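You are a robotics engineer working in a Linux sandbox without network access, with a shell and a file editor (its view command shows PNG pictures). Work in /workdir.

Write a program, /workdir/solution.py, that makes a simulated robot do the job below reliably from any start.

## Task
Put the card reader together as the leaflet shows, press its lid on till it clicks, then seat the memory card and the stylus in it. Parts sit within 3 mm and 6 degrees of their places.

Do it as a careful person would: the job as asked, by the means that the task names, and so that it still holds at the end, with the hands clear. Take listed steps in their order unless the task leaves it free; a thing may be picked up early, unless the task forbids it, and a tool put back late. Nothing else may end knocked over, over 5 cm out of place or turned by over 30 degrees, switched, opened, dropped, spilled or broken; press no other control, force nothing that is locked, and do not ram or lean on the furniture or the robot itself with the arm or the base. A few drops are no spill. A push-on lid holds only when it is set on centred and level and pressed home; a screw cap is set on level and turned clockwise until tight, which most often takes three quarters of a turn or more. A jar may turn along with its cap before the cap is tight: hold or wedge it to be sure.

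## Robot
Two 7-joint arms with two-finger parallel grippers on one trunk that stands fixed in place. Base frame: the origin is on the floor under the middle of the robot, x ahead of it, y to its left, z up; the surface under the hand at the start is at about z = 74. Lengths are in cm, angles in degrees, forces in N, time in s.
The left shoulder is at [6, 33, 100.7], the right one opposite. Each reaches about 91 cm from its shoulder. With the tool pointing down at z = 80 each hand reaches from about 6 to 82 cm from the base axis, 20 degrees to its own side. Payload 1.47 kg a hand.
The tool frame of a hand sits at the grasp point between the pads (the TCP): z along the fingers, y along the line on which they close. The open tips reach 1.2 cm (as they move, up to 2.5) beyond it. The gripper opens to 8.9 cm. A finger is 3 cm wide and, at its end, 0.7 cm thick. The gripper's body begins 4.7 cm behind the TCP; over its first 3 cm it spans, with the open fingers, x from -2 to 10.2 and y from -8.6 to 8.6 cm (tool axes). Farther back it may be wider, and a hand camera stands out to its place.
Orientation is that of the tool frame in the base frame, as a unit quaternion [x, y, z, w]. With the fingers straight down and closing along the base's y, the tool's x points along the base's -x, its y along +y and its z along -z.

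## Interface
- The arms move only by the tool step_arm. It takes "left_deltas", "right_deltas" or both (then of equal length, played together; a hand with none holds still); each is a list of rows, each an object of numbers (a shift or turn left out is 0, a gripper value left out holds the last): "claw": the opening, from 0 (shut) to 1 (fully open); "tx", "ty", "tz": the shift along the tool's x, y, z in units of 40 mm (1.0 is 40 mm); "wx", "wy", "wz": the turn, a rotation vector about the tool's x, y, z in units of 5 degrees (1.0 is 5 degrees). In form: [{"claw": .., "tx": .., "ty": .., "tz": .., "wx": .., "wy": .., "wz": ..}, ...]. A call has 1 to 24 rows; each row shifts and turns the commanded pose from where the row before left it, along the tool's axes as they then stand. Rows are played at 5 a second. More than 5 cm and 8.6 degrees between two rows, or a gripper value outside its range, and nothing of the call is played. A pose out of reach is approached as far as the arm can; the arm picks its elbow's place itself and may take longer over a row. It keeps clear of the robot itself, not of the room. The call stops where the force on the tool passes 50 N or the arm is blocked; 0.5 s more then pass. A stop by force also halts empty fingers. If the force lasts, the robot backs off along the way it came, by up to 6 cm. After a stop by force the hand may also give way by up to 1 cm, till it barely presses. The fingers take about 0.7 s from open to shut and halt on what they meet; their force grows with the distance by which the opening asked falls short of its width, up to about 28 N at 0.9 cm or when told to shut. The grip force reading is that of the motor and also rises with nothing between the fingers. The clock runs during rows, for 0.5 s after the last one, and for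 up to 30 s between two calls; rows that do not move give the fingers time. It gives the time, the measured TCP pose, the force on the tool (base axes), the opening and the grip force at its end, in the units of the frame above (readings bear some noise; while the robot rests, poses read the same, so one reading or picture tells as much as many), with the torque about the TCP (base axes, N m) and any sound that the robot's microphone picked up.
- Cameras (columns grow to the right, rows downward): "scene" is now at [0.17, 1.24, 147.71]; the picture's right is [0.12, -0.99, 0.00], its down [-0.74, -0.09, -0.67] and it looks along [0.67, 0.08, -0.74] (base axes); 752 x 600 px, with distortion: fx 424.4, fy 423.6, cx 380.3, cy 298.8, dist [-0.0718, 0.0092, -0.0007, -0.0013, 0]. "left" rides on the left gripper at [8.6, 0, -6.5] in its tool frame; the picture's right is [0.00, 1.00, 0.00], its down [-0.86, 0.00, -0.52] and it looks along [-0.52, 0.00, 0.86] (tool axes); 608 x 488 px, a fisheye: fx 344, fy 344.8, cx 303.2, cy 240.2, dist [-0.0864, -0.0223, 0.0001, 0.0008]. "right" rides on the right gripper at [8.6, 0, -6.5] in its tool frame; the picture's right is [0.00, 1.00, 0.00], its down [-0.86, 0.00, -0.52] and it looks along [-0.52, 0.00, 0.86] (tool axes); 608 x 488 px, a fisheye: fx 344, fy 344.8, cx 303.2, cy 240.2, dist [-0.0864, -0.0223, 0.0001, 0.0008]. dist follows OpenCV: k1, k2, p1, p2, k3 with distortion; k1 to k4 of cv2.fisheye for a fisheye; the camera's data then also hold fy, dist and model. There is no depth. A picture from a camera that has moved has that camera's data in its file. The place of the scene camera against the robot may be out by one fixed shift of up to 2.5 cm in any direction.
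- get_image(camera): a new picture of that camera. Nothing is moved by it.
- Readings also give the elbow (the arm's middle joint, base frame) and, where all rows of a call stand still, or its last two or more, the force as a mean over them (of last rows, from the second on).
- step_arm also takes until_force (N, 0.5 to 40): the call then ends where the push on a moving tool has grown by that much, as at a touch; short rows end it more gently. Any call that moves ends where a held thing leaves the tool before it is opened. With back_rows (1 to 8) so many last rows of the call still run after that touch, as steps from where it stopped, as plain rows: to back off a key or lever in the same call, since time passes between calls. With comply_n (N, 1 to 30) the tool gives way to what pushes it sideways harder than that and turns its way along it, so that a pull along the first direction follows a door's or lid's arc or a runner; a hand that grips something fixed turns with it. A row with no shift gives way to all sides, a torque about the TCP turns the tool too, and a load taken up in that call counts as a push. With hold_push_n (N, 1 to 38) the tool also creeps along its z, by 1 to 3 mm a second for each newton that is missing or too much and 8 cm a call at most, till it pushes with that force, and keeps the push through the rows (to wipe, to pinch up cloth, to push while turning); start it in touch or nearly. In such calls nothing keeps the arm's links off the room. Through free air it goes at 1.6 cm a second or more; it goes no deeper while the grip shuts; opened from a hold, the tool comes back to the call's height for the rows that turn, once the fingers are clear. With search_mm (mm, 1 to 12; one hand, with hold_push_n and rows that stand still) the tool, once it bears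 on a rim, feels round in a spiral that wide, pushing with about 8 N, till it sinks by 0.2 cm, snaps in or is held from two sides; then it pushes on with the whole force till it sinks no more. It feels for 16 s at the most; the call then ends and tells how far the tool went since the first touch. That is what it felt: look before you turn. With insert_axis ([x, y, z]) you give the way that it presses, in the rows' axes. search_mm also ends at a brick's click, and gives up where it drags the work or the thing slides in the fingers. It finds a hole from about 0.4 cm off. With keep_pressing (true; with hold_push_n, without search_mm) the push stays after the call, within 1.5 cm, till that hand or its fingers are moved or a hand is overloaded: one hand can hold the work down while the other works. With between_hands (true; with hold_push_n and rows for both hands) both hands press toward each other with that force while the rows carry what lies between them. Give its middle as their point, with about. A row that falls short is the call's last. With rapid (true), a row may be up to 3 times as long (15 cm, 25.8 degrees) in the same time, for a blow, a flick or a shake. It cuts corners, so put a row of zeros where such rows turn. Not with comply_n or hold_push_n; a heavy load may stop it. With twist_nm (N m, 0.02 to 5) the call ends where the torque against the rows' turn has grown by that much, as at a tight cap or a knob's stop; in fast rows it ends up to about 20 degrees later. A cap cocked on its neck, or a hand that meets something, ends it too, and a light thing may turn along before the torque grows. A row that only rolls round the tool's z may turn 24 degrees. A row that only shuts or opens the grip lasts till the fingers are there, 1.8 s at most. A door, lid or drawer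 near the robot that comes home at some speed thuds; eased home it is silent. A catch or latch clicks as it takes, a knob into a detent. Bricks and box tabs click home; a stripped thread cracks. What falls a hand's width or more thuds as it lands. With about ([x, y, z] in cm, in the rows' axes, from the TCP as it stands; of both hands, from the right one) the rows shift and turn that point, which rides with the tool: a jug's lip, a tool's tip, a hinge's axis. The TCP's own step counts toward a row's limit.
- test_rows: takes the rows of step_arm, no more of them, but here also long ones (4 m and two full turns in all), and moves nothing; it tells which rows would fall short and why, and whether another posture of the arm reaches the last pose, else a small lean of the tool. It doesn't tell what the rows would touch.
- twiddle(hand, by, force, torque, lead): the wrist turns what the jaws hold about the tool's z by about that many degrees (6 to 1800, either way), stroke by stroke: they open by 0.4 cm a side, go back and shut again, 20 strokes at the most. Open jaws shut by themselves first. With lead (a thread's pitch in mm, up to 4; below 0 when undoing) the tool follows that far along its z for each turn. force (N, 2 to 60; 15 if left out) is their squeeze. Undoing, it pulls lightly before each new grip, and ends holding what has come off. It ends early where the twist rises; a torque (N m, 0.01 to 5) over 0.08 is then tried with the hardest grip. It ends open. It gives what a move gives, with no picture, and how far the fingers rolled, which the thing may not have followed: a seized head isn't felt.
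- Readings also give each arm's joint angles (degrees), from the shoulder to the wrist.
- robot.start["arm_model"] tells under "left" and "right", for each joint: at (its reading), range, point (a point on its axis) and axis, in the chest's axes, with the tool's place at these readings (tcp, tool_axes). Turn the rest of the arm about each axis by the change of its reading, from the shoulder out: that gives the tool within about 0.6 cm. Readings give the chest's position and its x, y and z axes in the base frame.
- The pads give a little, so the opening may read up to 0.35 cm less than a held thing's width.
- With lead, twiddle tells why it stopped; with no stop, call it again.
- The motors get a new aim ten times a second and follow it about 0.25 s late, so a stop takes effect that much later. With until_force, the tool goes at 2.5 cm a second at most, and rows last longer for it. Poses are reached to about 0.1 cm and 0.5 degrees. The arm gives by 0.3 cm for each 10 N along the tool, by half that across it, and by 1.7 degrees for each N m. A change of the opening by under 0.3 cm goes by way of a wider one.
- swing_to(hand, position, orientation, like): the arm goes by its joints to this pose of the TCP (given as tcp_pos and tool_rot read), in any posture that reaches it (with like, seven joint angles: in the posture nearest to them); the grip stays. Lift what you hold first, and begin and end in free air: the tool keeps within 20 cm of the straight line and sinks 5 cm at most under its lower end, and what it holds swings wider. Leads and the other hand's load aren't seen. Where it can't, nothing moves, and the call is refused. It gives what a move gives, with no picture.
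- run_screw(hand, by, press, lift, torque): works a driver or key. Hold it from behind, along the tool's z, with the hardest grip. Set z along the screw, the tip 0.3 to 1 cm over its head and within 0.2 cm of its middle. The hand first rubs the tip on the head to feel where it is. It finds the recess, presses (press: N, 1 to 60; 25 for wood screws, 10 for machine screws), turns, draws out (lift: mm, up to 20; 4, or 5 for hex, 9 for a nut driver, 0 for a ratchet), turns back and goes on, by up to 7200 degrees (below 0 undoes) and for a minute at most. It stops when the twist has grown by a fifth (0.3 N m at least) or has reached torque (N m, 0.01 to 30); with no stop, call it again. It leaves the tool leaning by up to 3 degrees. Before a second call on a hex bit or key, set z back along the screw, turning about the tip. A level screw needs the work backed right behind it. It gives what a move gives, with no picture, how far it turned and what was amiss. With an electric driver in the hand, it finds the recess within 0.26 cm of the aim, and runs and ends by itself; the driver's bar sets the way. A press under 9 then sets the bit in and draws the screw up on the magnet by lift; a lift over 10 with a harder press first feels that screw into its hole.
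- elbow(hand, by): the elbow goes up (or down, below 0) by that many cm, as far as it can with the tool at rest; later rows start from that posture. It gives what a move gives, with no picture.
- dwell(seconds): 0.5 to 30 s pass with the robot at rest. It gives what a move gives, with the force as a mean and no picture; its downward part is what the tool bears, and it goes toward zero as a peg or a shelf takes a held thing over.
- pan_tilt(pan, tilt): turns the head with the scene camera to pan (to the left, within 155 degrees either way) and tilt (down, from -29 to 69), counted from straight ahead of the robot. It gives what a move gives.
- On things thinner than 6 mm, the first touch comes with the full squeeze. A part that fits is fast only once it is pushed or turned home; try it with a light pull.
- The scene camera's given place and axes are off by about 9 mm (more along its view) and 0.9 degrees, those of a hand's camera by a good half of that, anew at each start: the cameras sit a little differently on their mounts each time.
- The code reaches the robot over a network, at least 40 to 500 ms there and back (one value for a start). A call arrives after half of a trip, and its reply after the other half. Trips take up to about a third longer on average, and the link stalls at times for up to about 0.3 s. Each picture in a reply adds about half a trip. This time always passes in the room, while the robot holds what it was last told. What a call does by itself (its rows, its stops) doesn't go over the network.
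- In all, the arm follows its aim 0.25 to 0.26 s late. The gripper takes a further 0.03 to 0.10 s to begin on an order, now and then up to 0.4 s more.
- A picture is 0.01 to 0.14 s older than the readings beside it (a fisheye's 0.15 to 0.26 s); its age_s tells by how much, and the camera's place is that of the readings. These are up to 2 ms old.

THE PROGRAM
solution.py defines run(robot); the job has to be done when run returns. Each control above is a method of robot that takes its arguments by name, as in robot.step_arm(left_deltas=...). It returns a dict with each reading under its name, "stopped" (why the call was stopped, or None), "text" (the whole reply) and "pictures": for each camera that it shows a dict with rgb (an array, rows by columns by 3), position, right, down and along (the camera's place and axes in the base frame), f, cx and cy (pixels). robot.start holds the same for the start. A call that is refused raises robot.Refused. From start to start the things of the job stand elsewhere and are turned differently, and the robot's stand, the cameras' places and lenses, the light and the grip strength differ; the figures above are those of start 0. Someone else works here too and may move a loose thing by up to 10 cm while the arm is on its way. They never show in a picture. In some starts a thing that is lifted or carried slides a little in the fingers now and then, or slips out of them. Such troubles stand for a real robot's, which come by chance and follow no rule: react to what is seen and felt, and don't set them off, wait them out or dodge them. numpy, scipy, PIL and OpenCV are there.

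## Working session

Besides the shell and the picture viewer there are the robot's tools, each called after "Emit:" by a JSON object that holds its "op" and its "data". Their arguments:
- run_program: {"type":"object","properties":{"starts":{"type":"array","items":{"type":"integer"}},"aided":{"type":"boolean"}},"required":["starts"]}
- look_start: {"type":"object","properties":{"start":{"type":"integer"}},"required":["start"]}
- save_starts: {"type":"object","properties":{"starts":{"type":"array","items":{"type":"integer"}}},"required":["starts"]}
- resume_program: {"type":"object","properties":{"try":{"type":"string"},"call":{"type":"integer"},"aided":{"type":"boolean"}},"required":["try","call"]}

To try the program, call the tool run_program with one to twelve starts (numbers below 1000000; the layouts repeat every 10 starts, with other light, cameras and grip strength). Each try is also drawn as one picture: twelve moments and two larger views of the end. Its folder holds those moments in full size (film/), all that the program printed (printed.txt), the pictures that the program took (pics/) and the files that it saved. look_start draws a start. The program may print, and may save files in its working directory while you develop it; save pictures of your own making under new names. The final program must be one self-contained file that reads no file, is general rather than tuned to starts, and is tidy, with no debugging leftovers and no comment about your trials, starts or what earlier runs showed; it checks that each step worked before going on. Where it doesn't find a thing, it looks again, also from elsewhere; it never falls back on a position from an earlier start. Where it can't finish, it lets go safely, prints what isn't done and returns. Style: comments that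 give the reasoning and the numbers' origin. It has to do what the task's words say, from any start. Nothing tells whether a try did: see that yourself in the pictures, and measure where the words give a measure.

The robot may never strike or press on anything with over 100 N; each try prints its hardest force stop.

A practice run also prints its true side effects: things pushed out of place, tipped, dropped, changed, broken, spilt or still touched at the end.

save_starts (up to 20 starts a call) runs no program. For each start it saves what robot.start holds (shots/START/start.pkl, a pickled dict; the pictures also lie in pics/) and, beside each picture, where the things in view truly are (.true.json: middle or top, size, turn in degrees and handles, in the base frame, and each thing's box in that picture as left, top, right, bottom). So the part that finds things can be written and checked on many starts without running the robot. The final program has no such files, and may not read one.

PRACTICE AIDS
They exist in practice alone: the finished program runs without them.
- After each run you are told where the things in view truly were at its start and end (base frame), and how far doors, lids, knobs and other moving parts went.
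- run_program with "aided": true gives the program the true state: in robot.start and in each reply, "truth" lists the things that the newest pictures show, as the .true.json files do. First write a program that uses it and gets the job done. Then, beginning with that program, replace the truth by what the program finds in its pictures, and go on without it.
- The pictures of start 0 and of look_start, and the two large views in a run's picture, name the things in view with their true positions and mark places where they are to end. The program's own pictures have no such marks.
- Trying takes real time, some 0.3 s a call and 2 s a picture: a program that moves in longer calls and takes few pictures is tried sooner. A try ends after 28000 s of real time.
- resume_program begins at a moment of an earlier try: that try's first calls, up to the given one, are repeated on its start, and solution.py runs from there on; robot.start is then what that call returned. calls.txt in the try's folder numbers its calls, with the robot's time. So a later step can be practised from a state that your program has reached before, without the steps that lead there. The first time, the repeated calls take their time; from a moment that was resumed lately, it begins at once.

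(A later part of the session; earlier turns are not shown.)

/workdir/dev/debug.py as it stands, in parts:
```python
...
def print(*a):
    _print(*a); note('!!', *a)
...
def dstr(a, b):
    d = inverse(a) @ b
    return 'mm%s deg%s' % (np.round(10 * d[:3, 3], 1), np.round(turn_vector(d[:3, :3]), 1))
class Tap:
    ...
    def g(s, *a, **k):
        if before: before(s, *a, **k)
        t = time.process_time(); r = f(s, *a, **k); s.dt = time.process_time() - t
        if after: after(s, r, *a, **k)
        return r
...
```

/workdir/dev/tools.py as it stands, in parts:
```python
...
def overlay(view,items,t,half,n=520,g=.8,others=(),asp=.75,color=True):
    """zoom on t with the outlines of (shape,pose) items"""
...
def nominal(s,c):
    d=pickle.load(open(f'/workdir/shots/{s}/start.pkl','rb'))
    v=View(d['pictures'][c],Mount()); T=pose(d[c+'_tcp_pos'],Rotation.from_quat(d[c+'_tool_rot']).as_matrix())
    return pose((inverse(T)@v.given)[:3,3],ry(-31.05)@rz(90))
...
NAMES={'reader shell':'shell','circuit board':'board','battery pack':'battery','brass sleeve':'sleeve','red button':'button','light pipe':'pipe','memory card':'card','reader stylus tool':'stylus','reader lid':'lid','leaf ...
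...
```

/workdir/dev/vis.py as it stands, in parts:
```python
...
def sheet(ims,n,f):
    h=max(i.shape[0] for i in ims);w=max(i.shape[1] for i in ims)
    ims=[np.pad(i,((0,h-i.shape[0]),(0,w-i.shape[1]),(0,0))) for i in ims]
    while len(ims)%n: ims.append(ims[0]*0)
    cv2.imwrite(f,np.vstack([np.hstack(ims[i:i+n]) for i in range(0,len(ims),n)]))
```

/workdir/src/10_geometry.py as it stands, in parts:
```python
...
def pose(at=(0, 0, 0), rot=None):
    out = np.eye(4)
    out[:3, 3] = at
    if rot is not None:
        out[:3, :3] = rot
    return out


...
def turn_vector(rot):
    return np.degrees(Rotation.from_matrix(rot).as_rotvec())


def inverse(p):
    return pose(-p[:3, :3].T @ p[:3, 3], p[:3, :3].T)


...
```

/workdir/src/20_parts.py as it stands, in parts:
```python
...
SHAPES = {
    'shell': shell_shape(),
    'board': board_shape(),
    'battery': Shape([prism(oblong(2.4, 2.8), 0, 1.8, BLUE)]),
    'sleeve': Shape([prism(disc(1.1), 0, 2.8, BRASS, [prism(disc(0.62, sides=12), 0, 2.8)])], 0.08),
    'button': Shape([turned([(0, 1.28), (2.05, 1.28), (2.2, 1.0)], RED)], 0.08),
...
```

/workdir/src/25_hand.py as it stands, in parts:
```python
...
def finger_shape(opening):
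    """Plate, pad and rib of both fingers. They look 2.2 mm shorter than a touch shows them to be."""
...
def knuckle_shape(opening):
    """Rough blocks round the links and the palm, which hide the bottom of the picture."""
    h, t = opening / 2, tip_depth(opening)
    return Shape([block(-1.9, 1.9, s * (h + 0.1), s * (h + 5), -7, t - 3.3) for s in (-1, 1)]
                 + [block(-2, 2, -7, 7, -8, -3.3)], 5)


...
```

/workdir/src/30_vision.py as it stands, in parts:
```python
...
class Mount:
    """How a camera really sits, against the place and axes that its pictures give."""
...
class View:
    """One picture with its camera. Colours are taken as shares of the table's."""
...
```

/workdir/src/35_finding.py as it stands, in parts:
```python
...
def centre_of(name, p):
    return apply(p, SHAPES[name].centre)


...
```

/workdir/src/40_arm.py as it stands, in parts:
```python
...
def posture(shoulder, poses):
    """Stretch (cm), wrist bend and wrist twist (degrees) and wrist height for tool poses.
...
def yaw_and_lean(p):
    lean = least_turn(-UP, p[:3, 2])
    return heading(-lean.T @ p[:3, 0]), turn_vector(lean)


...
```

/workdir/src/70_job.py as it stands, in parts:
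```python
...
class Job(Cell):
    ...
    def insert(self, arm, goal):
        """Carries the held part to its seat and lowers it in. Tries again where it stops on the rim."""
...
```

View /workdir/runs/009_start6/film.png

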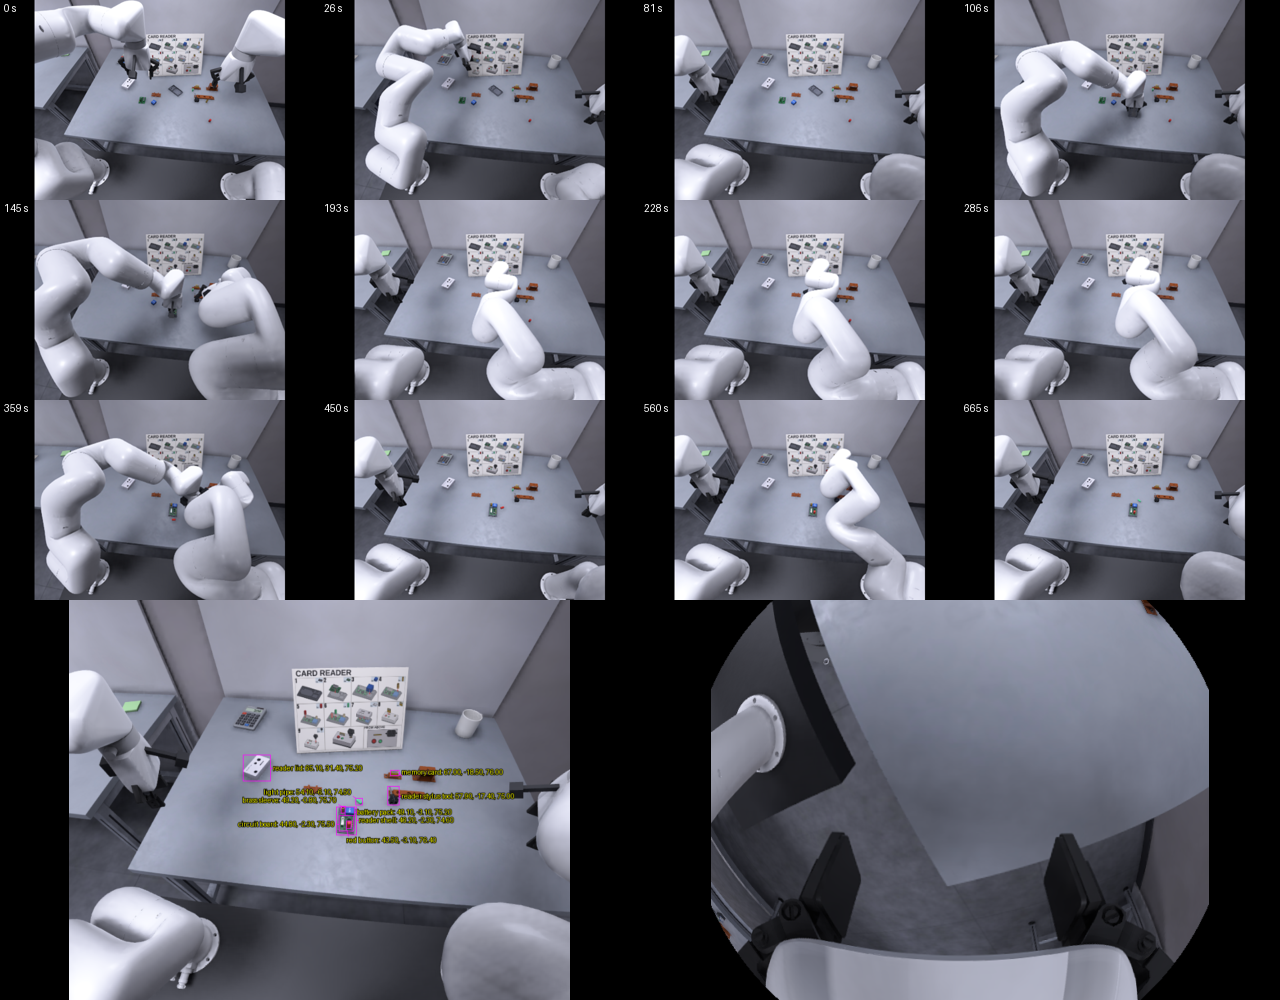

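```bash
cd /workdir && grep -v "^\[20\]  " runs/009_start7/notes.txt | cut -c1-200 | sed -n '1p;20,75p'; echo ------; grep -v "^\[20\]  " runs/009_start0/notes.txt | cut -c1-200 | head -100
```

```text
[20] mounts [ 0.03  0.88 -0.39 -0.27  0.27  0.02] [ 0.31 -0.61  1.63 -0.16  0.74  0.48]
[73]   fit sight battery 0.71/117 board 0.70/1018 shell 0.61/625
[73]  sight held mm[-0.3  0.8  1.1] deg[-0.3 -2.9 -0.2] reader mm[-0.8  0.2  0.1] deg[ 0.1 -0.   0.1] home [48.78 -0.76 77.88]
[75]    stop {'until_force': 3.0} [48.77 -0.74 77.99] F [-0.4, 0.3, 0.3] w 2.79 stopped in row 11 (left hand): touch
[76]    stop {'until_force': 8} [48.81 -0.79 77.99] F [1.1, 0.1, 0.6] w 2.79 stopped in row 6 (left hand): touch
[76]  inserted at [48.81 -0.79 77.99]
[81]   fit inspect battery 0.91/170 board 0.67/1023 shell 0.63/598
[81] inspect battery True [ 0.06 -0.    2.37  0.11] lost set() seated ['shell', 'board']
[81] == advance sleeve lost set() t 220
[81] plan sleeve ('right', 'w1.10', 'cost 5.1', 'final', 'tilt 0->0', 'goal [48.95  1.55 74.33] y-179.9 t0.0') cpu 2
[89] picked sleeve [67.38 -4.5  73.99] y-1.8 t0.0 w 1.07 vs plan mm[-0.  -0.  -0.7] deg[ -0.   0. -90.]
[96]   fit sight sleeve 0.64/230 board 0.76/785 shell 0.63/597
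[96]  sight held mm[-0.3  0.2 -0.5] deg[-10.7   0.   -0. ] reader mm[-0.3  0.2  0. ] deg[-0.1 -0.  -0.1] home [48.93  2.41 78.87]
[98]    stop {'until_force': 3.0} [49.    2.5  79.45] F [0.5, -0.5, 0.3] w 1.07 stopped in row 7 (right hand): touch
[100]   fit sight sleeve 0.51/195 board 0.77/667 shell 0.48/562
[100]  sight held mm[ 0.   0.6 -2.3] deg[ 0.1  0.2 -0.1] reader mm[-0.  -0.1 -0.1] deg[-0.1 -0.   0. ] home [48.95  2.47 79.1 ]
[102]    stop {'until_force': 3.0} [48.9   2.44 79.42] F [-0.3, 0.3, 0.0] w 1.07 stopped in row 8 (right hand): touch
[104]    stop {'until_force': 3.0} [49.01  2.52 79.44] F [1.0, 0.1, 0.7] w 1.07 stopped in row 9 (right hand): touch
[106]   fit sight sleeve 0.48/195 board 0.80/676 shell 0.59/557
[106]  sight held mm[-0.1 -0.1  0.1] deg[ 0.9  0.4 -0.1] reader mm[0.8 1.2 0.1] deg[-0.1 -0.1  0.8] home [49.03  2.5  79.11]
[108]    stop {'until_force': 3.0} [48.93  2.53 79.45] F [0.4, -1.0, 0.4] w 1.07 stopped in row 10 (right hand): touch
[110]  inserted at [48.88  2.6  78.87]
[115]   fit inspect sleeve 0.84/264 board 0.78/828 shell 0.62/611
[115] inspect sleeve False [ 0.25 -0.17  1.15  0.  ] lost set() seated ['shell', 'board', 'battery']
[115] == advance sleeve lost set() t 260
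[115] plan sleeve ('right', 'w1.10', 'cost 4.4', 'final', 'tilt 1->0', 'goal [48.86  2.03 74.34] y-177.5 t0.0') cpu 2
[124] picked sleeve [48.84  1.95 74.21] y178.8 t0.0 w 1.09 vs plan mm[-0.   0.   1.4] deg[ -0.  -0. -90.]
[130]   fit sight sleeve 0.58/249 board 0.76/780 shell 0.63/616
[130]  sight held mm[-0.1  4.  -1.2] deg[-1.8 -0.4  0.1] reader mm[-0.2 -0.4 -0.2] deg[-0.1  0.  -0.4] home [48.83  2.47 78.78]
[132]    stop {'until_force': 3.0} [48.76  2.54 79.5 ] F [-0.5, 0.0, 0.6] w 1.09 stopped in row 6 (right hand): touch
[134]   fit sight sleeve 0.55/230 board 0.72/677 shell 0.59/567
[134]  sight held mm[-0.  -1.2 -0.3] deg[-18.1   0.1   0.1] reader mm[ 0.2 -0.2 -0.1] deg[-0.  -0.   0.2] home [48.79  3.74 78.47]
[140]   fit sight sleeve 0.51/216 board 0.74/667 shell 0.57/594
[140]  sight held mm[ 0.2  1.4 -1.5] deg[-10.1   0.1  -0. ] reader mm[-0.1  0.   0.3] deg[-0.   0.  -0.1] home [48.75  4.62 78.21]
[145]    stop {'hold_push_n': 6, 'search_mm': 2} [48.88  3.41 79.75] F [0.2, -0.3, 0.1] w 1.09 
[147]   fit sight sleeve 0.52/214 board 0.75/664 shell 0.58/591
[147]  sight held mm[ 0.  -0.6  0.1] deg[-0.6  0.2 -0.1] reader mm[ 0.2  0.4 -0.1] deg[-0.  -0.1  0.2] home [48.76  4.62 78.19]
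[152]    stop {'hold_push_n': 6, 'search_mm': 2} [48.91  3.33 79.63] F [0.0, -0.1, -0.7] w 1.09 
[154]   fit sight sleeve 0.44/223 board 0.73/646 shell 0.61/584
[154]  sight held mm[-0.1  0.4 -0. ] deg[-0.6  0.1 -0.1] reader mm[ 0.3  0.2 -0. ] deg[-0.  -0.1 -0. ] home [48.76  4.72 78.18]
[159]    stop {'hold_push_n': 6, 'search_mm': 2} [48.94  3.3  79.35] F [0.4, 0.5, -1.1] w 1.09 
[159] !! sleeve: the sleeve does not go in
[163] == advance sleeve lost set() t 442
[164] !! sleeve: the right arm did not arrive: fell short
[168] == advance sleeve lost set() t 451
[169] !! sleeve: the right arm did not arrive: fell short
[173] == advance sleeve lost set() t 459
[174] !! sleeve: the right arm did not arrive: fell short
[178] == advance sleeve lost set() t 466
[179] !! sleeve: the right arm did not arrive: fell short
[183] == advance sleeve lost set() t 473
[184] !! sleeve: the right arm did not arrive: fell short
[188] == advance sleeve lost set() t 480
[189] !! sleeve: the right arm did not arrive: fell short
[193] == advance sleeve lost set() t 486
[194] !! sleeve: the right arm did not arrive: fell short
[198] == advance sleeve lost set() t 492
------
[20] mounts [ 0.05 -0.22  0.6  -0.36 -0.47  0.42] [-0.29 -0.15  0.66 -0.6   0.2   0.38]
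[20] == advance shell lost set() t 30
[20] plan stylus ('right', 'w2.68', 'cost 11.8', '', 'tilt 5->15', 'goal [ 39.01 -14.72  75.05] y-60.0 t90.0') cpu 6
[28] picked stylus [69.41  0.92 75.  ] y-12.7 t78.6 w 2.80 vs plan mm[ 0.   1.4 -0.3] deg[   0.    0. -180.]
[30] !! shell: the right arm did not arrive: fell short
[34] == advance shell lost set() t 93
[34] unload
[36]   fit set_down stylus 0.69/146
[37]    stop {'until_force': 3.0} [ 45.15 -14.87  78.02] F [-1.1, 0.6, 0.4] w 2.8 stopped in row 9 (right hand): touch
[41] set down; goal [ 39.01 -11.27  75.05] y60.0 t90.0 lost set()
[41] == advance shell lost set() t 93
[41] plan shell ('right', 'w5.00', 'cost 4.1', 'final', 'tilt 15->15', 'goal [40.  4. 74.] y0.0 t0.0') cpu 1
[48] picked shell [67.69 -1.04 74.09] y-98.4 t0.0 w 5.09 vs plan mm[ 0.  -0.  -0.9] deg[ 0.  0. -0.]
[51]   fit set_down shell 0.59/426
[52]    stop {'until_force': 3.0} [40.04  4.02 77.2 ] F [0.3, 0.4, 0.1] w 5.09 stopped in row 11 (right hand): touch
[56] set down; goal [40.  4. 74.] y0.0 t0.0 lost set()
[56] == advance board lost set() t 93
[56] plan board ('right', 'w0.78', 'cost 3.8', 'final', 'tilt 0->0', 'goal [38.57  4.08 74.73] y0.1 t0.0') cpu 1
[63] picked board [58.29 -1.84 74.03] y-156.5 t0.0 w 0.81 vs plan mm[-0. -0.  0.] deg[-0.  0.  0.]
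[70]   fit sight board 0.75/620 shell 0.50/507
[70]  sight held mm[-0.6  0.1 -0.4] deg[-0.2 -0.2 -0. ] reader mm[ 0.8 -0.2 -0.3] deg[-0.  -0.  -0.1] home [37.34  5.23 78.05]
[72]    stop {'until_force': 3.0} [37.42  5.29 78.  ] F [0.6, 0.6, -0.1] w 0.81 stopped in row 14 (right hand): touch
[72]  inserted at [37.42  5.29 78.  ]
[77]   fit inspect board 0.73/809 shell 0.60/771
[77] inspect board True [0.04 0.01 0.9  0.09] lost set() seated ['shell']
[77] == advance battery lost set() t 163
[77] plan battery ('right', 'w2.80', 'cost 4.0', 'final', 'tilt 0->0', 'goal [43.    3.33 74.3 ] y0.2 t0.0') cpu 4
[87] picked battery [53.69 14.25 73.92] y173.1 t0.0 w 2.78 vs plan mm[-0.  -0.  -1.1] deg[-0. -0.  0.]
[94]   fit sight battery 0.60/115 board 0.67/934 shell 0.56/653
[94]  sight held mm[-0.1 -0.1  0.2] deg[-0.  -0.   0.1] reader mm[-0.1  0.3 -0.3] deg[-0.  -0.1 -0.3] home [43.41  3.33 78.08]
[96]    stop {'until_force': 3.0} [43.52  3.33 78.05] F [-0.1, 0.3, 1.0] w 2.78 stopped in row 13 (right hand): touch
[96]  inserted at [43.52  3.33 78.05]
[101]   fit inspect battery 0.96/172 board 0.68/939 shell 0.62/621
[101] inspect battery True [ 0.03 -0.06  1.79  0.25] lost set() seated ['shell', 'board']
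[101] == advance sleeve lost set() t 219
[101] plan sleeve ('right', 'w1.10', 'cost 5.1', 'final', 'tilt 4->0', 'goal [43.07  5.68 74.29] y-0.1 t0.0') cpu 4
[111] picked sleeve [49.31 -4.77 73.98] y4.9 t0.0 w 1.03 vs plan mm[-0.   0.  -0.2] deg[   0.   -0. -180.]
[117]   fit sight sleeve 0.69/176 board 0.65/501 shell 0.61/487
[117]  sight held mm[ 0.2 -0.   0.2] deg[ 0.1  1.8 -0. ] reader mm[-1.  -0.8  0. ] deg[0.  0.  0.6] home [42.76  5.6  78.8 ]
[119]    stop {'until_force': 3.0} [42.81  5.55 78.84] F [-0.4, -0.6, 0.1] w 1.03 stopped in row 12 (right hand): touch
[119]  inserted at [42.81  5.55 78.84]
[124]   fit inspect sleeve 0.82/268 board 0.70/828 shell 0.55/571
[124] inspect sleeve True [ 0.04 -0.08  0.59  0.  ] lost set() seated ['shell', 'board', 'battery']
[124] == advance button lost set() t 270
[124] plan button ('right', 'w1.28', 'cost 5.1', 'final', 'tilt 0->0', 'goal [37.43  3.34 75.29] y-0.4 t0.0') cpu 3
[133] picked button [52.31 -0.17 74.05] y19.6 t0.0 w 1.28 vs plan mm[-0. -0. -1.] deg[   0.    0. -180.]
[139]   fit sight button 0.60/216 board 0.72/863
[139]  sight held mm[ 0.4 -0.5 -0.8] deg[ 0.1 -1.2 -0. ] reader mm[-0.1 -0.2  0. ] deg[-0.  -0.  -0.1] home [37.41  3.35 79.21]
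[141]    stop {'until_force': 3.0} [37.32  3.41 79.29] F [0.4, 0.1, -0.2] w 1.28 stopped in row 11 (right hand): touch
[141]  inserted at [37.32  3.41 79.29]
[146]   fit inspect button 0.84/322 board 0.73/787
[146] inspect button True [0.05 0.09 0.88 0.  ] lost set() seated ['shell', 'board', 'battery', 'sleeve']
[146] == advance pipe lost set() t 314
[146] plan pipe ('right', 'w0.98', 'cost 5.2', 'final', 'tilt 0->0', 'goal [39.44  3.27 74.85] y-1.0 t0.0') cpu 3
[155] picked pipe [ 68.34 -18.46  74.01] y-25.0 t0.0 w 1.02 vs plan mm[-0.  -0.   0.7] deg[   0.   -0. -150.]
[161]   fit sight pipe 0.65/183 board 0.61/640
[161]  sight held mm[-0.6 -0.2  1.1] deg[ 1.8  3.2 -0. ] reader mm[ 0.1 -0.1 -0. ] deg[0. 0. 0.] home [38.9   3.56 78.78]
[161] !! pipe: the pipe has slid too far in the fingers
[165] == advance pipe lost set() t 364
[165] unload
[167]   fit set_down pipe 0.76/130
[168]    stop {'until_force': 3.0} [50.86 -6.78 78.06] F [0.7, 0.5, 0.5] w 1.02 stopped in row 17 (right hand): touch
[172] set down; goal [51. -6. 74.] y-75.0 t0.0 lost set()
[172] == advance pipe lost set() t 364
[172] plan pipe ('right', 'w0.98', 'cost 5.2', 'final', 'tilt 0->0', 'goal [39.45  3.26 74.92] y179.1 t0.0') cpu 2
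[181] picked pipe [50.83 -6.74 74.03] y-81.0 t0.0 w 1.00 vs plan mm[-0.  -0.  -0.2] deg[ 0.  0. 75.]
[187]   fit sight pipe 0.71/224 board 0.68/531
[187]  sight held mm[-0.1  1.7 -0.2] deg[12.2  3.1 -0.1] reader mm[ 0.3  0.4 -0. ] deg[-0.  -0.  -0.5] home [39.74  2.21 78.83]
[187] !! pipe: the pipe has slid too far in the fingers
[191] == advance pipe lost set() t 420
[191] unload
[194]   fit set_down pipe 0.48/141
[195]    stop {'until_force': 3.0} [50.5  -4.2  78.07] F [0.3, -0.1, 0.0] w 1.0 stopped in row 16 (right hand): touch
[199] set down; goal [51. -6. 74.] y0.0 t0.0 lost set()
[199] == advance pipe lost set() t 420
[199] plan pipe ('right', 'w0.98', 'cost 5.2', 'final', 'tilt 0->0', 'goal [39.48  3.31 74.89] y178.5 t0.0') cpu 2
[208] picked pipe [50.71 -5.15 74.  ] y-14.7 t0.0 w 0.96 vs plan mm[-0.   0.  -0.5] deg[ -0.  -0. 135.]
[215]   fit sight pipe 0.54/176 board 0.71/616
[215]  sight held mm[0.1 0.9 0.3] deg[ 2.7 -2.8 -0. ] reader mm[ 0.5 -0.1 -0. ] deg[0.  0.  0.2] home [39.01  2.9  78.91]
[215] !! pipe: the pipe has slid too far in the fingers
[219] == advance pipe lost set() t 482
[219] unload
[222]   fit set_down pipe 0.40/91
[223]    stop {'until_force': 3.0} [51.45 -5.61 78.12] F [0.1, 0.5, 0.8] w 0.96 stopped in row 11 (right hand): touch
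[227] set down; goal [51. -6. 74.] y0.0 t0.0 lost set()
[227] == advance pipe lost set() t 482
[227] plan pipe ('right', 'w0.98', 'cost 5.2', 'final', 'tilt 0->0', 'goal [39.53  3.3  74.86] y178.8 t0.0') cpu 2
[236] picked pipe [50.95 -6.03 74.03] y-4.2 t0.0 w 1.00 vs plan mm[0.  0.  1.2] deg[ -0.  -0. 150.]
[243]   fit sight pipe 0.51/182 board 0.62/616
[243]  sight held mm[ 0.2  0.3 -0.1] deg[-0.3  1.   0. ] reader mm[ 0.2 -0.2 -0. ] deg[0.  0.  0.1] home [39.26  3.13 78.77]
[243] !! pipe: the pipe has slid too far in the fingers
[247] == advance pipe lost set() t 540
[247] unload
[250]   fit set_down pipe 0.57/143
[251]    stop {'until_force': 3.0} [51.02 -6.21 78.01] F [0.3, -0.8, -0.6] w 1.0 stopped in row 12 (right hand): touch
[255] set down; goal [51. -6. 74.] y-135.0 t0.0 lost set()
[255] == advance pipe lost set() t 540
[255] plan pipe ('right', 'w0.98', 'cost 5.2', 'final', 'tilt 0->0', 'goal [39.56  3.27 74.84] y178.9 t0.0') cpu 2
[264] picked pipe [51.01 -6.09 74.01] y-133.3 t0.0 w 1.00 vs plan mm[-0.  -0.  -0.5] deg[ 0. -0. 15.]
[270]   fit sight pipe 0.70/188 board 0.63/563
```

```bash
cd /workdir && cat > dev/logs.py <<'EOF'
from tools import *
def load(run):
    L=pickle.load(open(f'/workdir/runs/{run}/log.pkl','rb'));V={};C={};last=None
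    class Lazy(dict):
        def __getitem__(s,n):
            e=dict.__getitem__(s,n)
            if isinstance(e,View): return e
            d=e[1];g=d['given']
            v=View(dict(rgb=cv2.imdecode(d['rgb'],1),right=g[:3,0],down=g[:3,1],along=g[:3,2],position=g[:3,3],f=d['focal'][0],fy=d['focal'][1],cx=d['middle'][0],cy=d['middle'][1],dist=d['dist'],model='fisheye'),Mount(d['error']))
            v.tool=d['tool'];v.side=d['side'];v.n=d['n'];v.things=e[2];v.load=e[3];v.hand=[]
            if len(e)>4: v.seated,v.lost=e[4],e[5]
            for y,p in d['hand']:
                o=round(2*(y-1.42),2);v.hand+=[(finger_shape(o),p),(knuckle_shape(o),p)]
            v.truth={NAMES.get(t['name'],t['name']):t for t in C[n][4].get('truth') or []}
            s[n]=v;return v
    V=Lazy()
    for e in L:
        if e[0]=='view': dict.__setitem__(V,e[1]['n'],e)
        elif e[0]=='call': C[e[1]]=e
    return V,C
def raw(v): return np.ascontiguousarray(v.rgb[::-1,::-1,::-1])
def tcp_of(c,side): r=c[4];return pose(r[side+'_tcp_pos'],Rotation.from_quat(r[side+'_tool_rot']).as_matrix())
def dstr(a, b):
    d = inverse(a) @ b
    return 'mm%s deg%s' % (np.round(10 * d[:3, 3], 1), np.round(turn_vector(d[:3, :3]), 1))
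def label(im,t): cv2.putText(im,str(t),(4,16),0,.55,(0,0,255),2);return im
EOF
cat > dev/z.py <<'EOF'
# zooms: run, picture numbers; centred on the held part (or named thing); overlay of the state known at the next picture
from logs import *
run=sys.argv[1];V,C=load(run);ims=[];half=float(sys.argv[3]) if len(sys.argv)>3 else 4;name=sys.argv[4] if len(sys.argv)>4 else None
keys=sorted(V)
for n in map(int,sys.argv[2].split(',')):
    v=V[n];h=v if v.load else (V[n-1] if n-1 in V and V[n-1].load else None)
    if name: c=centre_of(name,v.things[name]);items=[(SHAPES[name],v.things[name])]
    else: p=h.tool@h.load[1];c=centre_of(h.load[0],p);items=[(SHAPES[h.load[0]],p)]
    ims.append(label(overlay(v,items if len(sys.argv)<6 else [],c,half,n=420,g=.7),n))
sheet(ims,4,'/tmp/a.png')
EOF
python dev/z.py 009_start6 135,136,168,169,210,211,113,114; cp /tmp/a.png /tmp/b.png; python dev/z.py 009_start7 95,96,99,100,129,130,133,134; python -c "
import cv2,numpy as np
cv2.imwrite('/tmp/a.png',np.vstack([cv2.imread('/tmp/b.png'),cv2.imread('/tmp/a.png')]))"
```

```text
(no output)
```

View /tmp/a.png

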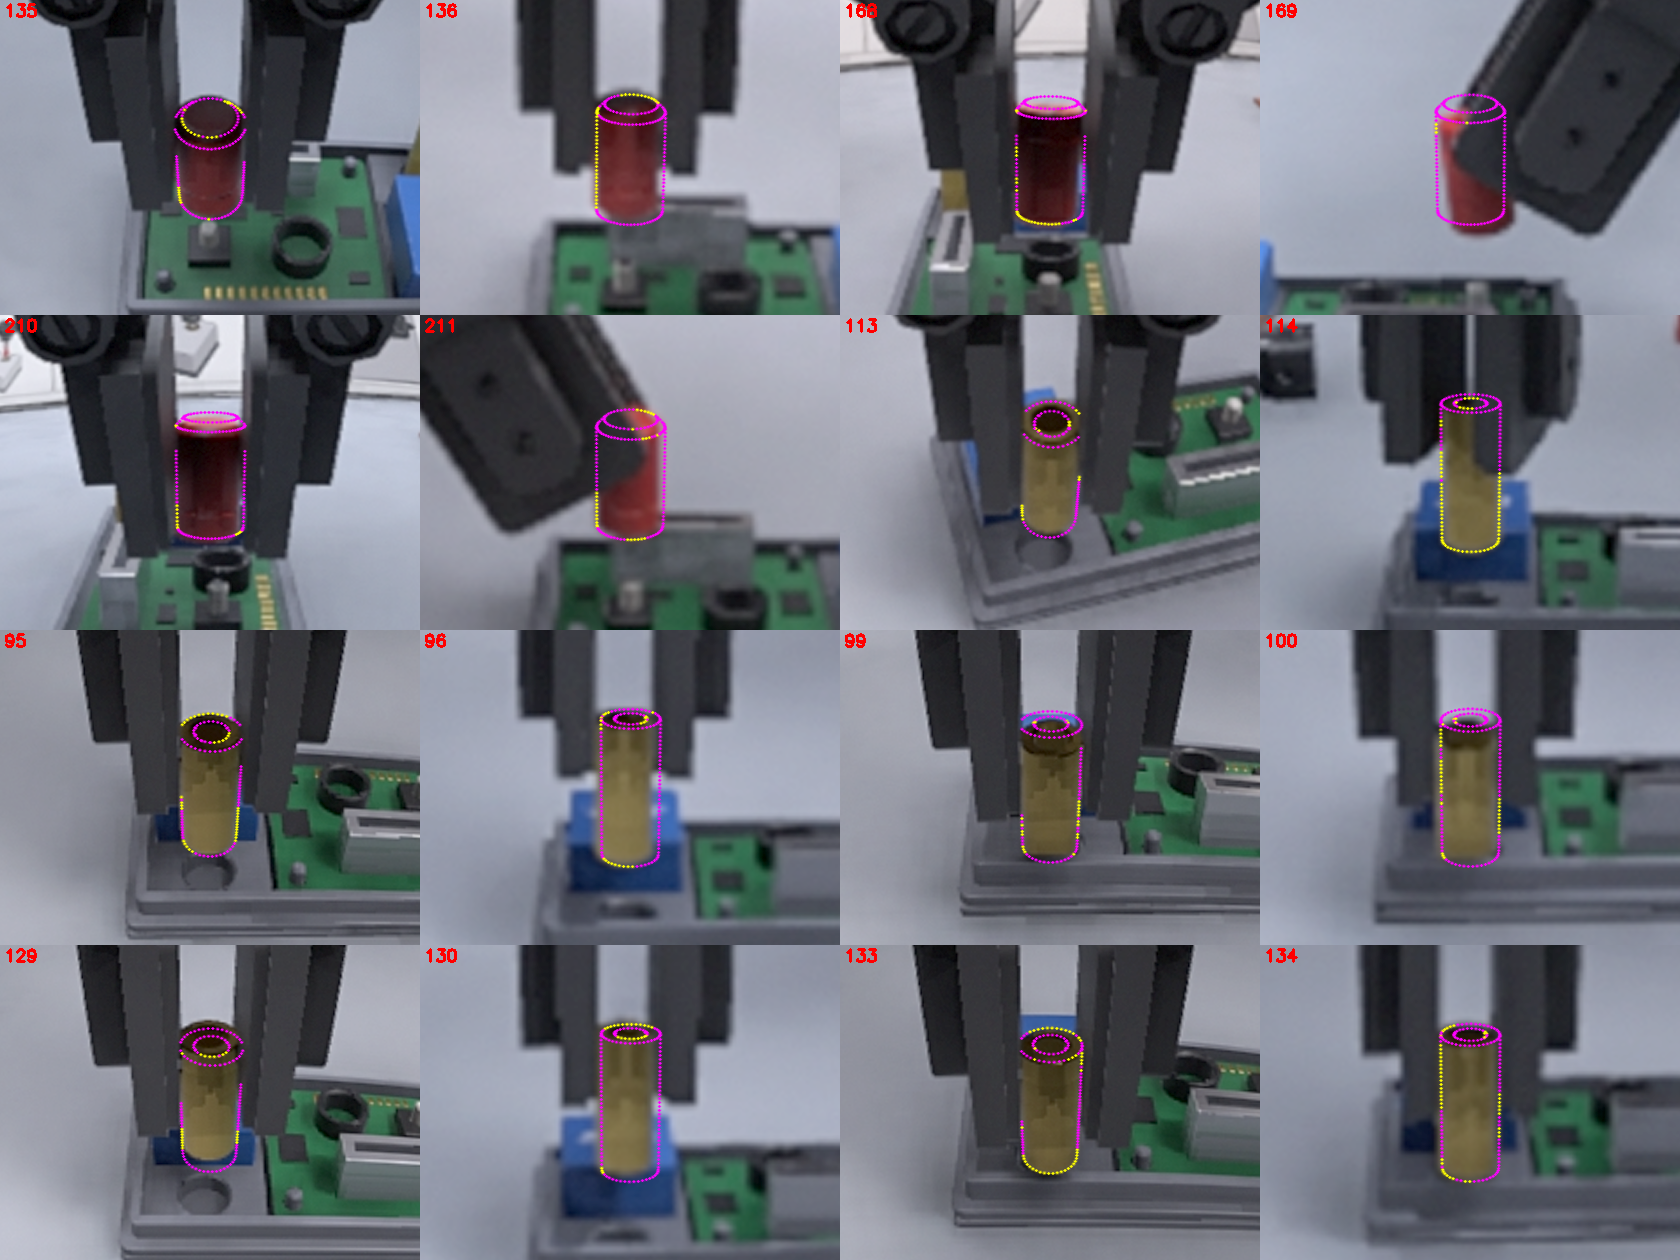

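```bash
cd /workdir && cat > dev/c.py <<'EOF'
from logs import *
V,C=load(sys.argv[1])
for n in map(int,sys.argv[2].split(',')):
    c=C[n];r=c[4];print(n,c[2],c[3],r.get('stopped'))
    for side in ('left','right'):
        if side+'_deltas' in c[3] or len(sys.argv)>3:
            p=tcp_of(c,side);sh=np.array([6,33*(1 if side=='left' else -1),100.7])
            print('   ',side,p[:3,3],'yaw,lean',yaw_and_lean(p),'q',r[side+'_joint angles'],'elbow',r[side+'_elbow'],'posture',np.array(posture(sh,p)),'w',r[side+'_grip_width'],'F',r[side+'_wrist_force'])
EOF
python dev/c.py 009_start0 28,29,30,31,32,33,34,35; python dev/c.py 009_start6 141,146 1; python - <<'EOF'
import pickle
d=pickle.load(open('/workdir/shots/0/start.pkl','rb'));print(d['arm_model']['right']['range'],d['arm_model']['left']['range'])
EOF
```

```text
28 step_arm {'right_deltas': 3} None
    right [67.97 -5.1  79.19] yaw,lean (np.float64(77.40914114545554), array([ 2.937, -2.199,  0.   ])) q [51.2, 61.0, -46.6, 69.4, 46.7, 64.6, 105.0] elbow [26.0, -14.36, 111.62] posture [  59.058   54.32  -125.072  103.421] w 2.8 F [-0.6, 0.8, -0.1]
29 step_arm {'right_deltas': 4} None
    right [68.03 -5.13 80.63] yaw,lean (np.float64(77.40914114545554), array([ 2.937, -2.199,  0.   ])) q [51.1, 59.8, -47.0, 69.0, 45.9, 65.9, 105.3] elbow [26.0, -14.18, 112.22] posture [  59.184   55.957 -125.094  104.861] w 2.8 F [-0.5, 0.5, 0.3]
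30 step_arm {'right_deltas': 24} None
    right [ 67.94  -5.14 103.46] yaw,lean (np.float64(76.99722785227627), array([ 3.001, -2.3  ,  0.   ])) q [29.7, 59.6, -40.9, 18.1, 38.2, 103.1, 121.0] elbow [31.5, -22.28, 111.97] posture [  64.78    95.38  -126.76   127.667] w 2.8 F [-0.7, -0.4, 0.1]
31 step_arm {'left_deltas': 2} None
    left [34.21 43.98 98.08] yaw,lean (np.float64(109.95025344091728), array([ 0.028, -0.16 ,  0.   ])) q [103.2, 49.7, -137.1, 143.2, 32.0, 79.3, -122.4] elbow [5.31, 12.83, 122.76] posture [ 31.583  68.675 -91.352 122.759] w 8.89 F [-0.7, 0.0, -0.4]
32 step_arm {'left_deltas': 1} None
    left [34.21 43.98 98.08] yaw,lean (np.float64(109.95025344091728), array([ 0.028, -0.16 ,  0.   ])) q [103.2, 49.7, -137.1, 143.2, 32.0, 79.3, -122.4] elbow [5.31, 12.83, 122.76] posture [ 31.583  68.675 -91.352 122.759] w 8.89 F [0.4, 0.5, -1.1]
33 step_arm {'right_deltas': 2} None
    right [ 67.94  -5.13 103.46] yaw,lean (np.float64(76.99722785227627), array([ 3.001, -2.3  ,  0.   ])) q [29.8, 59.6, -41.0, 18.1, 38.2, 103.1, 121.0] elbow [31.62, -22.37, 112.12] posture [  64.784   95.427 -126.77   127.667] w 2.8 F [-0.4, 0.2, -0.8]
34 step_arm {'right_deltas': 1} None
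    right [ 67.94  -5.13 103.46] yaw,lean (np.float64(76.99722785227627), array([ 3.001, -2.3  ,  0.   ])) q [29.8, 59.6, -41.0, 18.1, 38.2, 103.1, 121.0] elbow [31.62, -22.37, 112.12] posture [  64.784   95.427 -126.77   127.667] w 2.8 F [0.3, 1.2, 0.0]
35 step_arm {'right_deltas': 16} None
    right [ 44.96 -14.83  79.28] yaw,lean (np.float64(150.18928655716655), array([ 7.361, 12.909,  0.   ])) q [65.7, 22.8, -47.0, 126.2, 35.1, 53.9, 24.4] elbow [15.15, -21.16, 126.42] posture [ 39.797  47.399 -38.579 104.68 ] w 2.8 F [0.1, 0.0, -0.9]
141 step_arm {'left_deltas': 17} None
    left [ 44.35 -10.35  82.03] yaw,lean (np.float64(135.65156883817758), array([-4.35 , -0.951,  0.   ])) q [28.0, 30.1, 22.2, 105.1, -12.5, 43.5, 11.6] elbow [21.45, 22.22, 123.47] posture [ 48.939  42.75    1.204 106.156] w 0.0 F [-12.3, 23.1, 15.1]
    right [ 43.67 -14.88  85.55] yaw,lean (np.float64(85.68262823827591), array([33.563,  0.051,  0.   ])) q [96.7, 63.5, -99.0, 139.6, 90.5, 98.6, 51.1] elbow [8.07, -6.99, 114.54] posture [ 32.653  42.885 -66.93  108.07 ] w 8.89 F [12.6, -22.9, -14.5]
146 step_arm {'left_deltas': 18} None
    left [ 35.17  42.54 100.94] yaw,lean (np.float64(109.21778497411626), array([2.394, 1.392, 0.   ])) q [-1.6, -34.0, -11.7, 139.7, -9.5, 74.9, -79.5] elbow [-6.15, 33.77, 127.82] posture [ 34.221  74.033 -86.148 125.705] w 0.0 F [-0.5, 0.4, -0.8]
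    right [ 43.44 -13.54  86.05] yaw,lean (np.float64(90.0), array([31.846, -0.164,  0.   ])) q [99.9, 64.9, -100.2, 139.4, 90.5, 97.9, 49.8] elbow [6.38, -6.26, 113.94] posture [ 32.631  41.062 -67.019 108.578] w 8.83 F [0.6, 0.1, -0.5]
[[-175.0, 175.0], [-116.0, 118.0], [-175.0, 175.0], [-3.0, 181.0], [-175.0, 175.0], [-95.0, 178.0], [-175.0, 175.0]] [[-175.0, 175.0], [-116.0, 118.0], [-175.0, 175.0], [-3.0, 181.0], [-175.0, 175.0], [-95.0, 178.0], [-175.0, 175.0]]
```

```bash
cd /workdir && python - <<'EOF'
import sys;sys.path.insert(0,'/workdir/dev')
from logs import *
V,C=load('009_start6');print(sorted(V))
ims=[]
for n,name,k in ((157,'button',159),(159,'button',159),(185,'button',187),(187,'button',187),(200,'button',202),(202,'button',202),(197,'button',202),(234,'pipe',None),(236,'pipe',None),(124,'button',126),(220,'pipe',222),(222,'pipe',222)):
    n=min(V,key=lambda m:abs(m-n));v=V[n]
    c=centre_of(name,V[min(V,key=lambda m:abs(m-k))].things[name]) if k else np.array([54.1,-6.1,74.5])
    ims.append(label(overlay(v,[],c,2.5,n=420,g=.7),n))
sheet(ims,4,'/tmp/a.png')
EOF
```

```text
[5, 7, 9, 11, 14, 16, 18, 20, 23, 25, 31, 36, 39, 41, 50, 51, 57, 58, 62, 64, 72, 73, 80, 81, 85, 87, 98, 100, 102, 104, 113, 114, 120, 121, 125, 127, 135, 136, 153, 155, 157, 159, 168, 169, 178, 182, 185, 187, 193, 198, 200, 202, 210, 211, 217, 218, 221, 223, 234, 236]
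```

View /tmp/a.png

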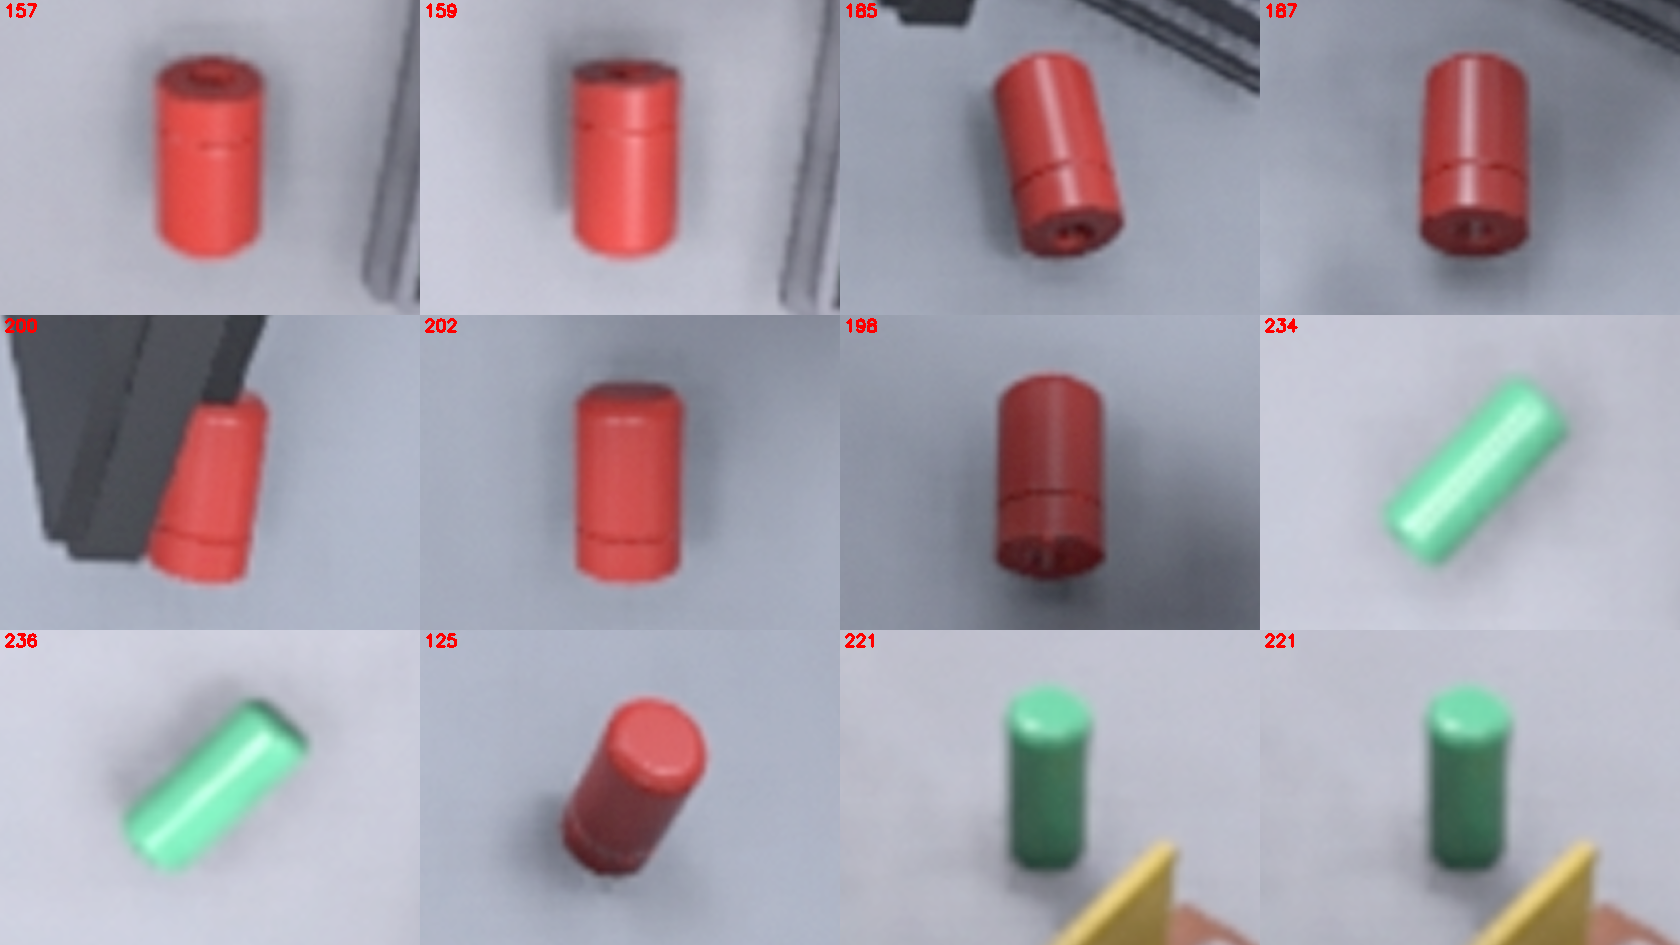

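```bash
cd /workdir && ls runs/002_start0 runs/002_start0/pics runs/003_start7/pics runs/004_start6/pics | grep -v json | tr '\n' ' '; ls /tmp/*.png; cat start0/pics/000_scene.json | head -50; ls start0 start0/pics
```

```text
runs/002_start0: calls.txt film film.png log.pkl pics printed.txt solution.py  runs/002_start0/pics: 000_left.png 000_right.png 000_scene.png 003_right.png 006_right.png 008_right.png 010_right.png 013_right.png 016_right.png 019_right.png 021_right.png 023_right.png 026_right.png 028_right.png 030_right.png  runs/003_start7/pics: 000_left.png 000_right.png 000_scene.png 005_right.png 011_right.png 017_right.png 023_right.png 029_right.png 035_right.png 041_right.png 052_right.png 058_right.png 064_right.png 070_right.png 076_right.png 082_right.png 088_right.png 093_right.png 100_right.png 106_right.png 117_left.png 123_left.png 128_left.png 134_left.png 140_left.png 146_left.png 151_left.png 157_left.png  runs/004_start6/pics: 000_left.png 000_right.png 000_scene.png 005_left.png 007_left.png 009_left.png 012_left.png 014_left.png 080_left.png 086_left.png 092_left.png 098_left.png 104_left.png 110_left.png 116_left.png 122_left.png 128_left.png 137_left.png 143_left.png 149_left.png 155_left.png 162_right.png 164_right.png 166_right.png 169_right.png 171_right.png 178_right.png 183_right.png 190_right.png 195_right.png 202_right.png 207_right.png 213_right.png 218_right.png 224_right.png 229_right.png 235_right.png 240_right.png 246_right.png 252_right.png 258_right.png 263_right.png 268_right.png 275_right.png 280_right.png 286_right.png 292_right.png 297_right.png 303_right.png 308_right.png 313_right.png /tmp/a.png
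/tmp/b.png
{"position": [0.17, 1.24, 147.71], "right": [0.1185, -0.993, 0.0], "down": [-0.7355, -0.0878, -0.6718], "along": [0.6671, 0.0796, -0.7407], "f": 424.4, "cx": 380.3, "cy": 298.8, "fy": 423.6, "dist": [-0.0718, 0.0092, -0.0007, -0.0013, 0], "model": "radial", "age_s": 0.098}start0:
pics

start0/pics:
000_left.json
000_left.png
000_right.json
000_right.png
000_scene.json
000_scene.png
```

```bash
cd /workdir && python - <<'EOF'
import cv2,numpy as np
ims=[cv2.imread(f'runs/002_start0/pics/{n:03d}_right.png')[::-1,::-1] for n in (3,6,8,10,13,16)]
cv2.imwrite('/tmp/a.png',np.vstack([np.hstack(ims[:3]),np.hstack(ims[3:])]))
EOF
```

```text
(no output)
```

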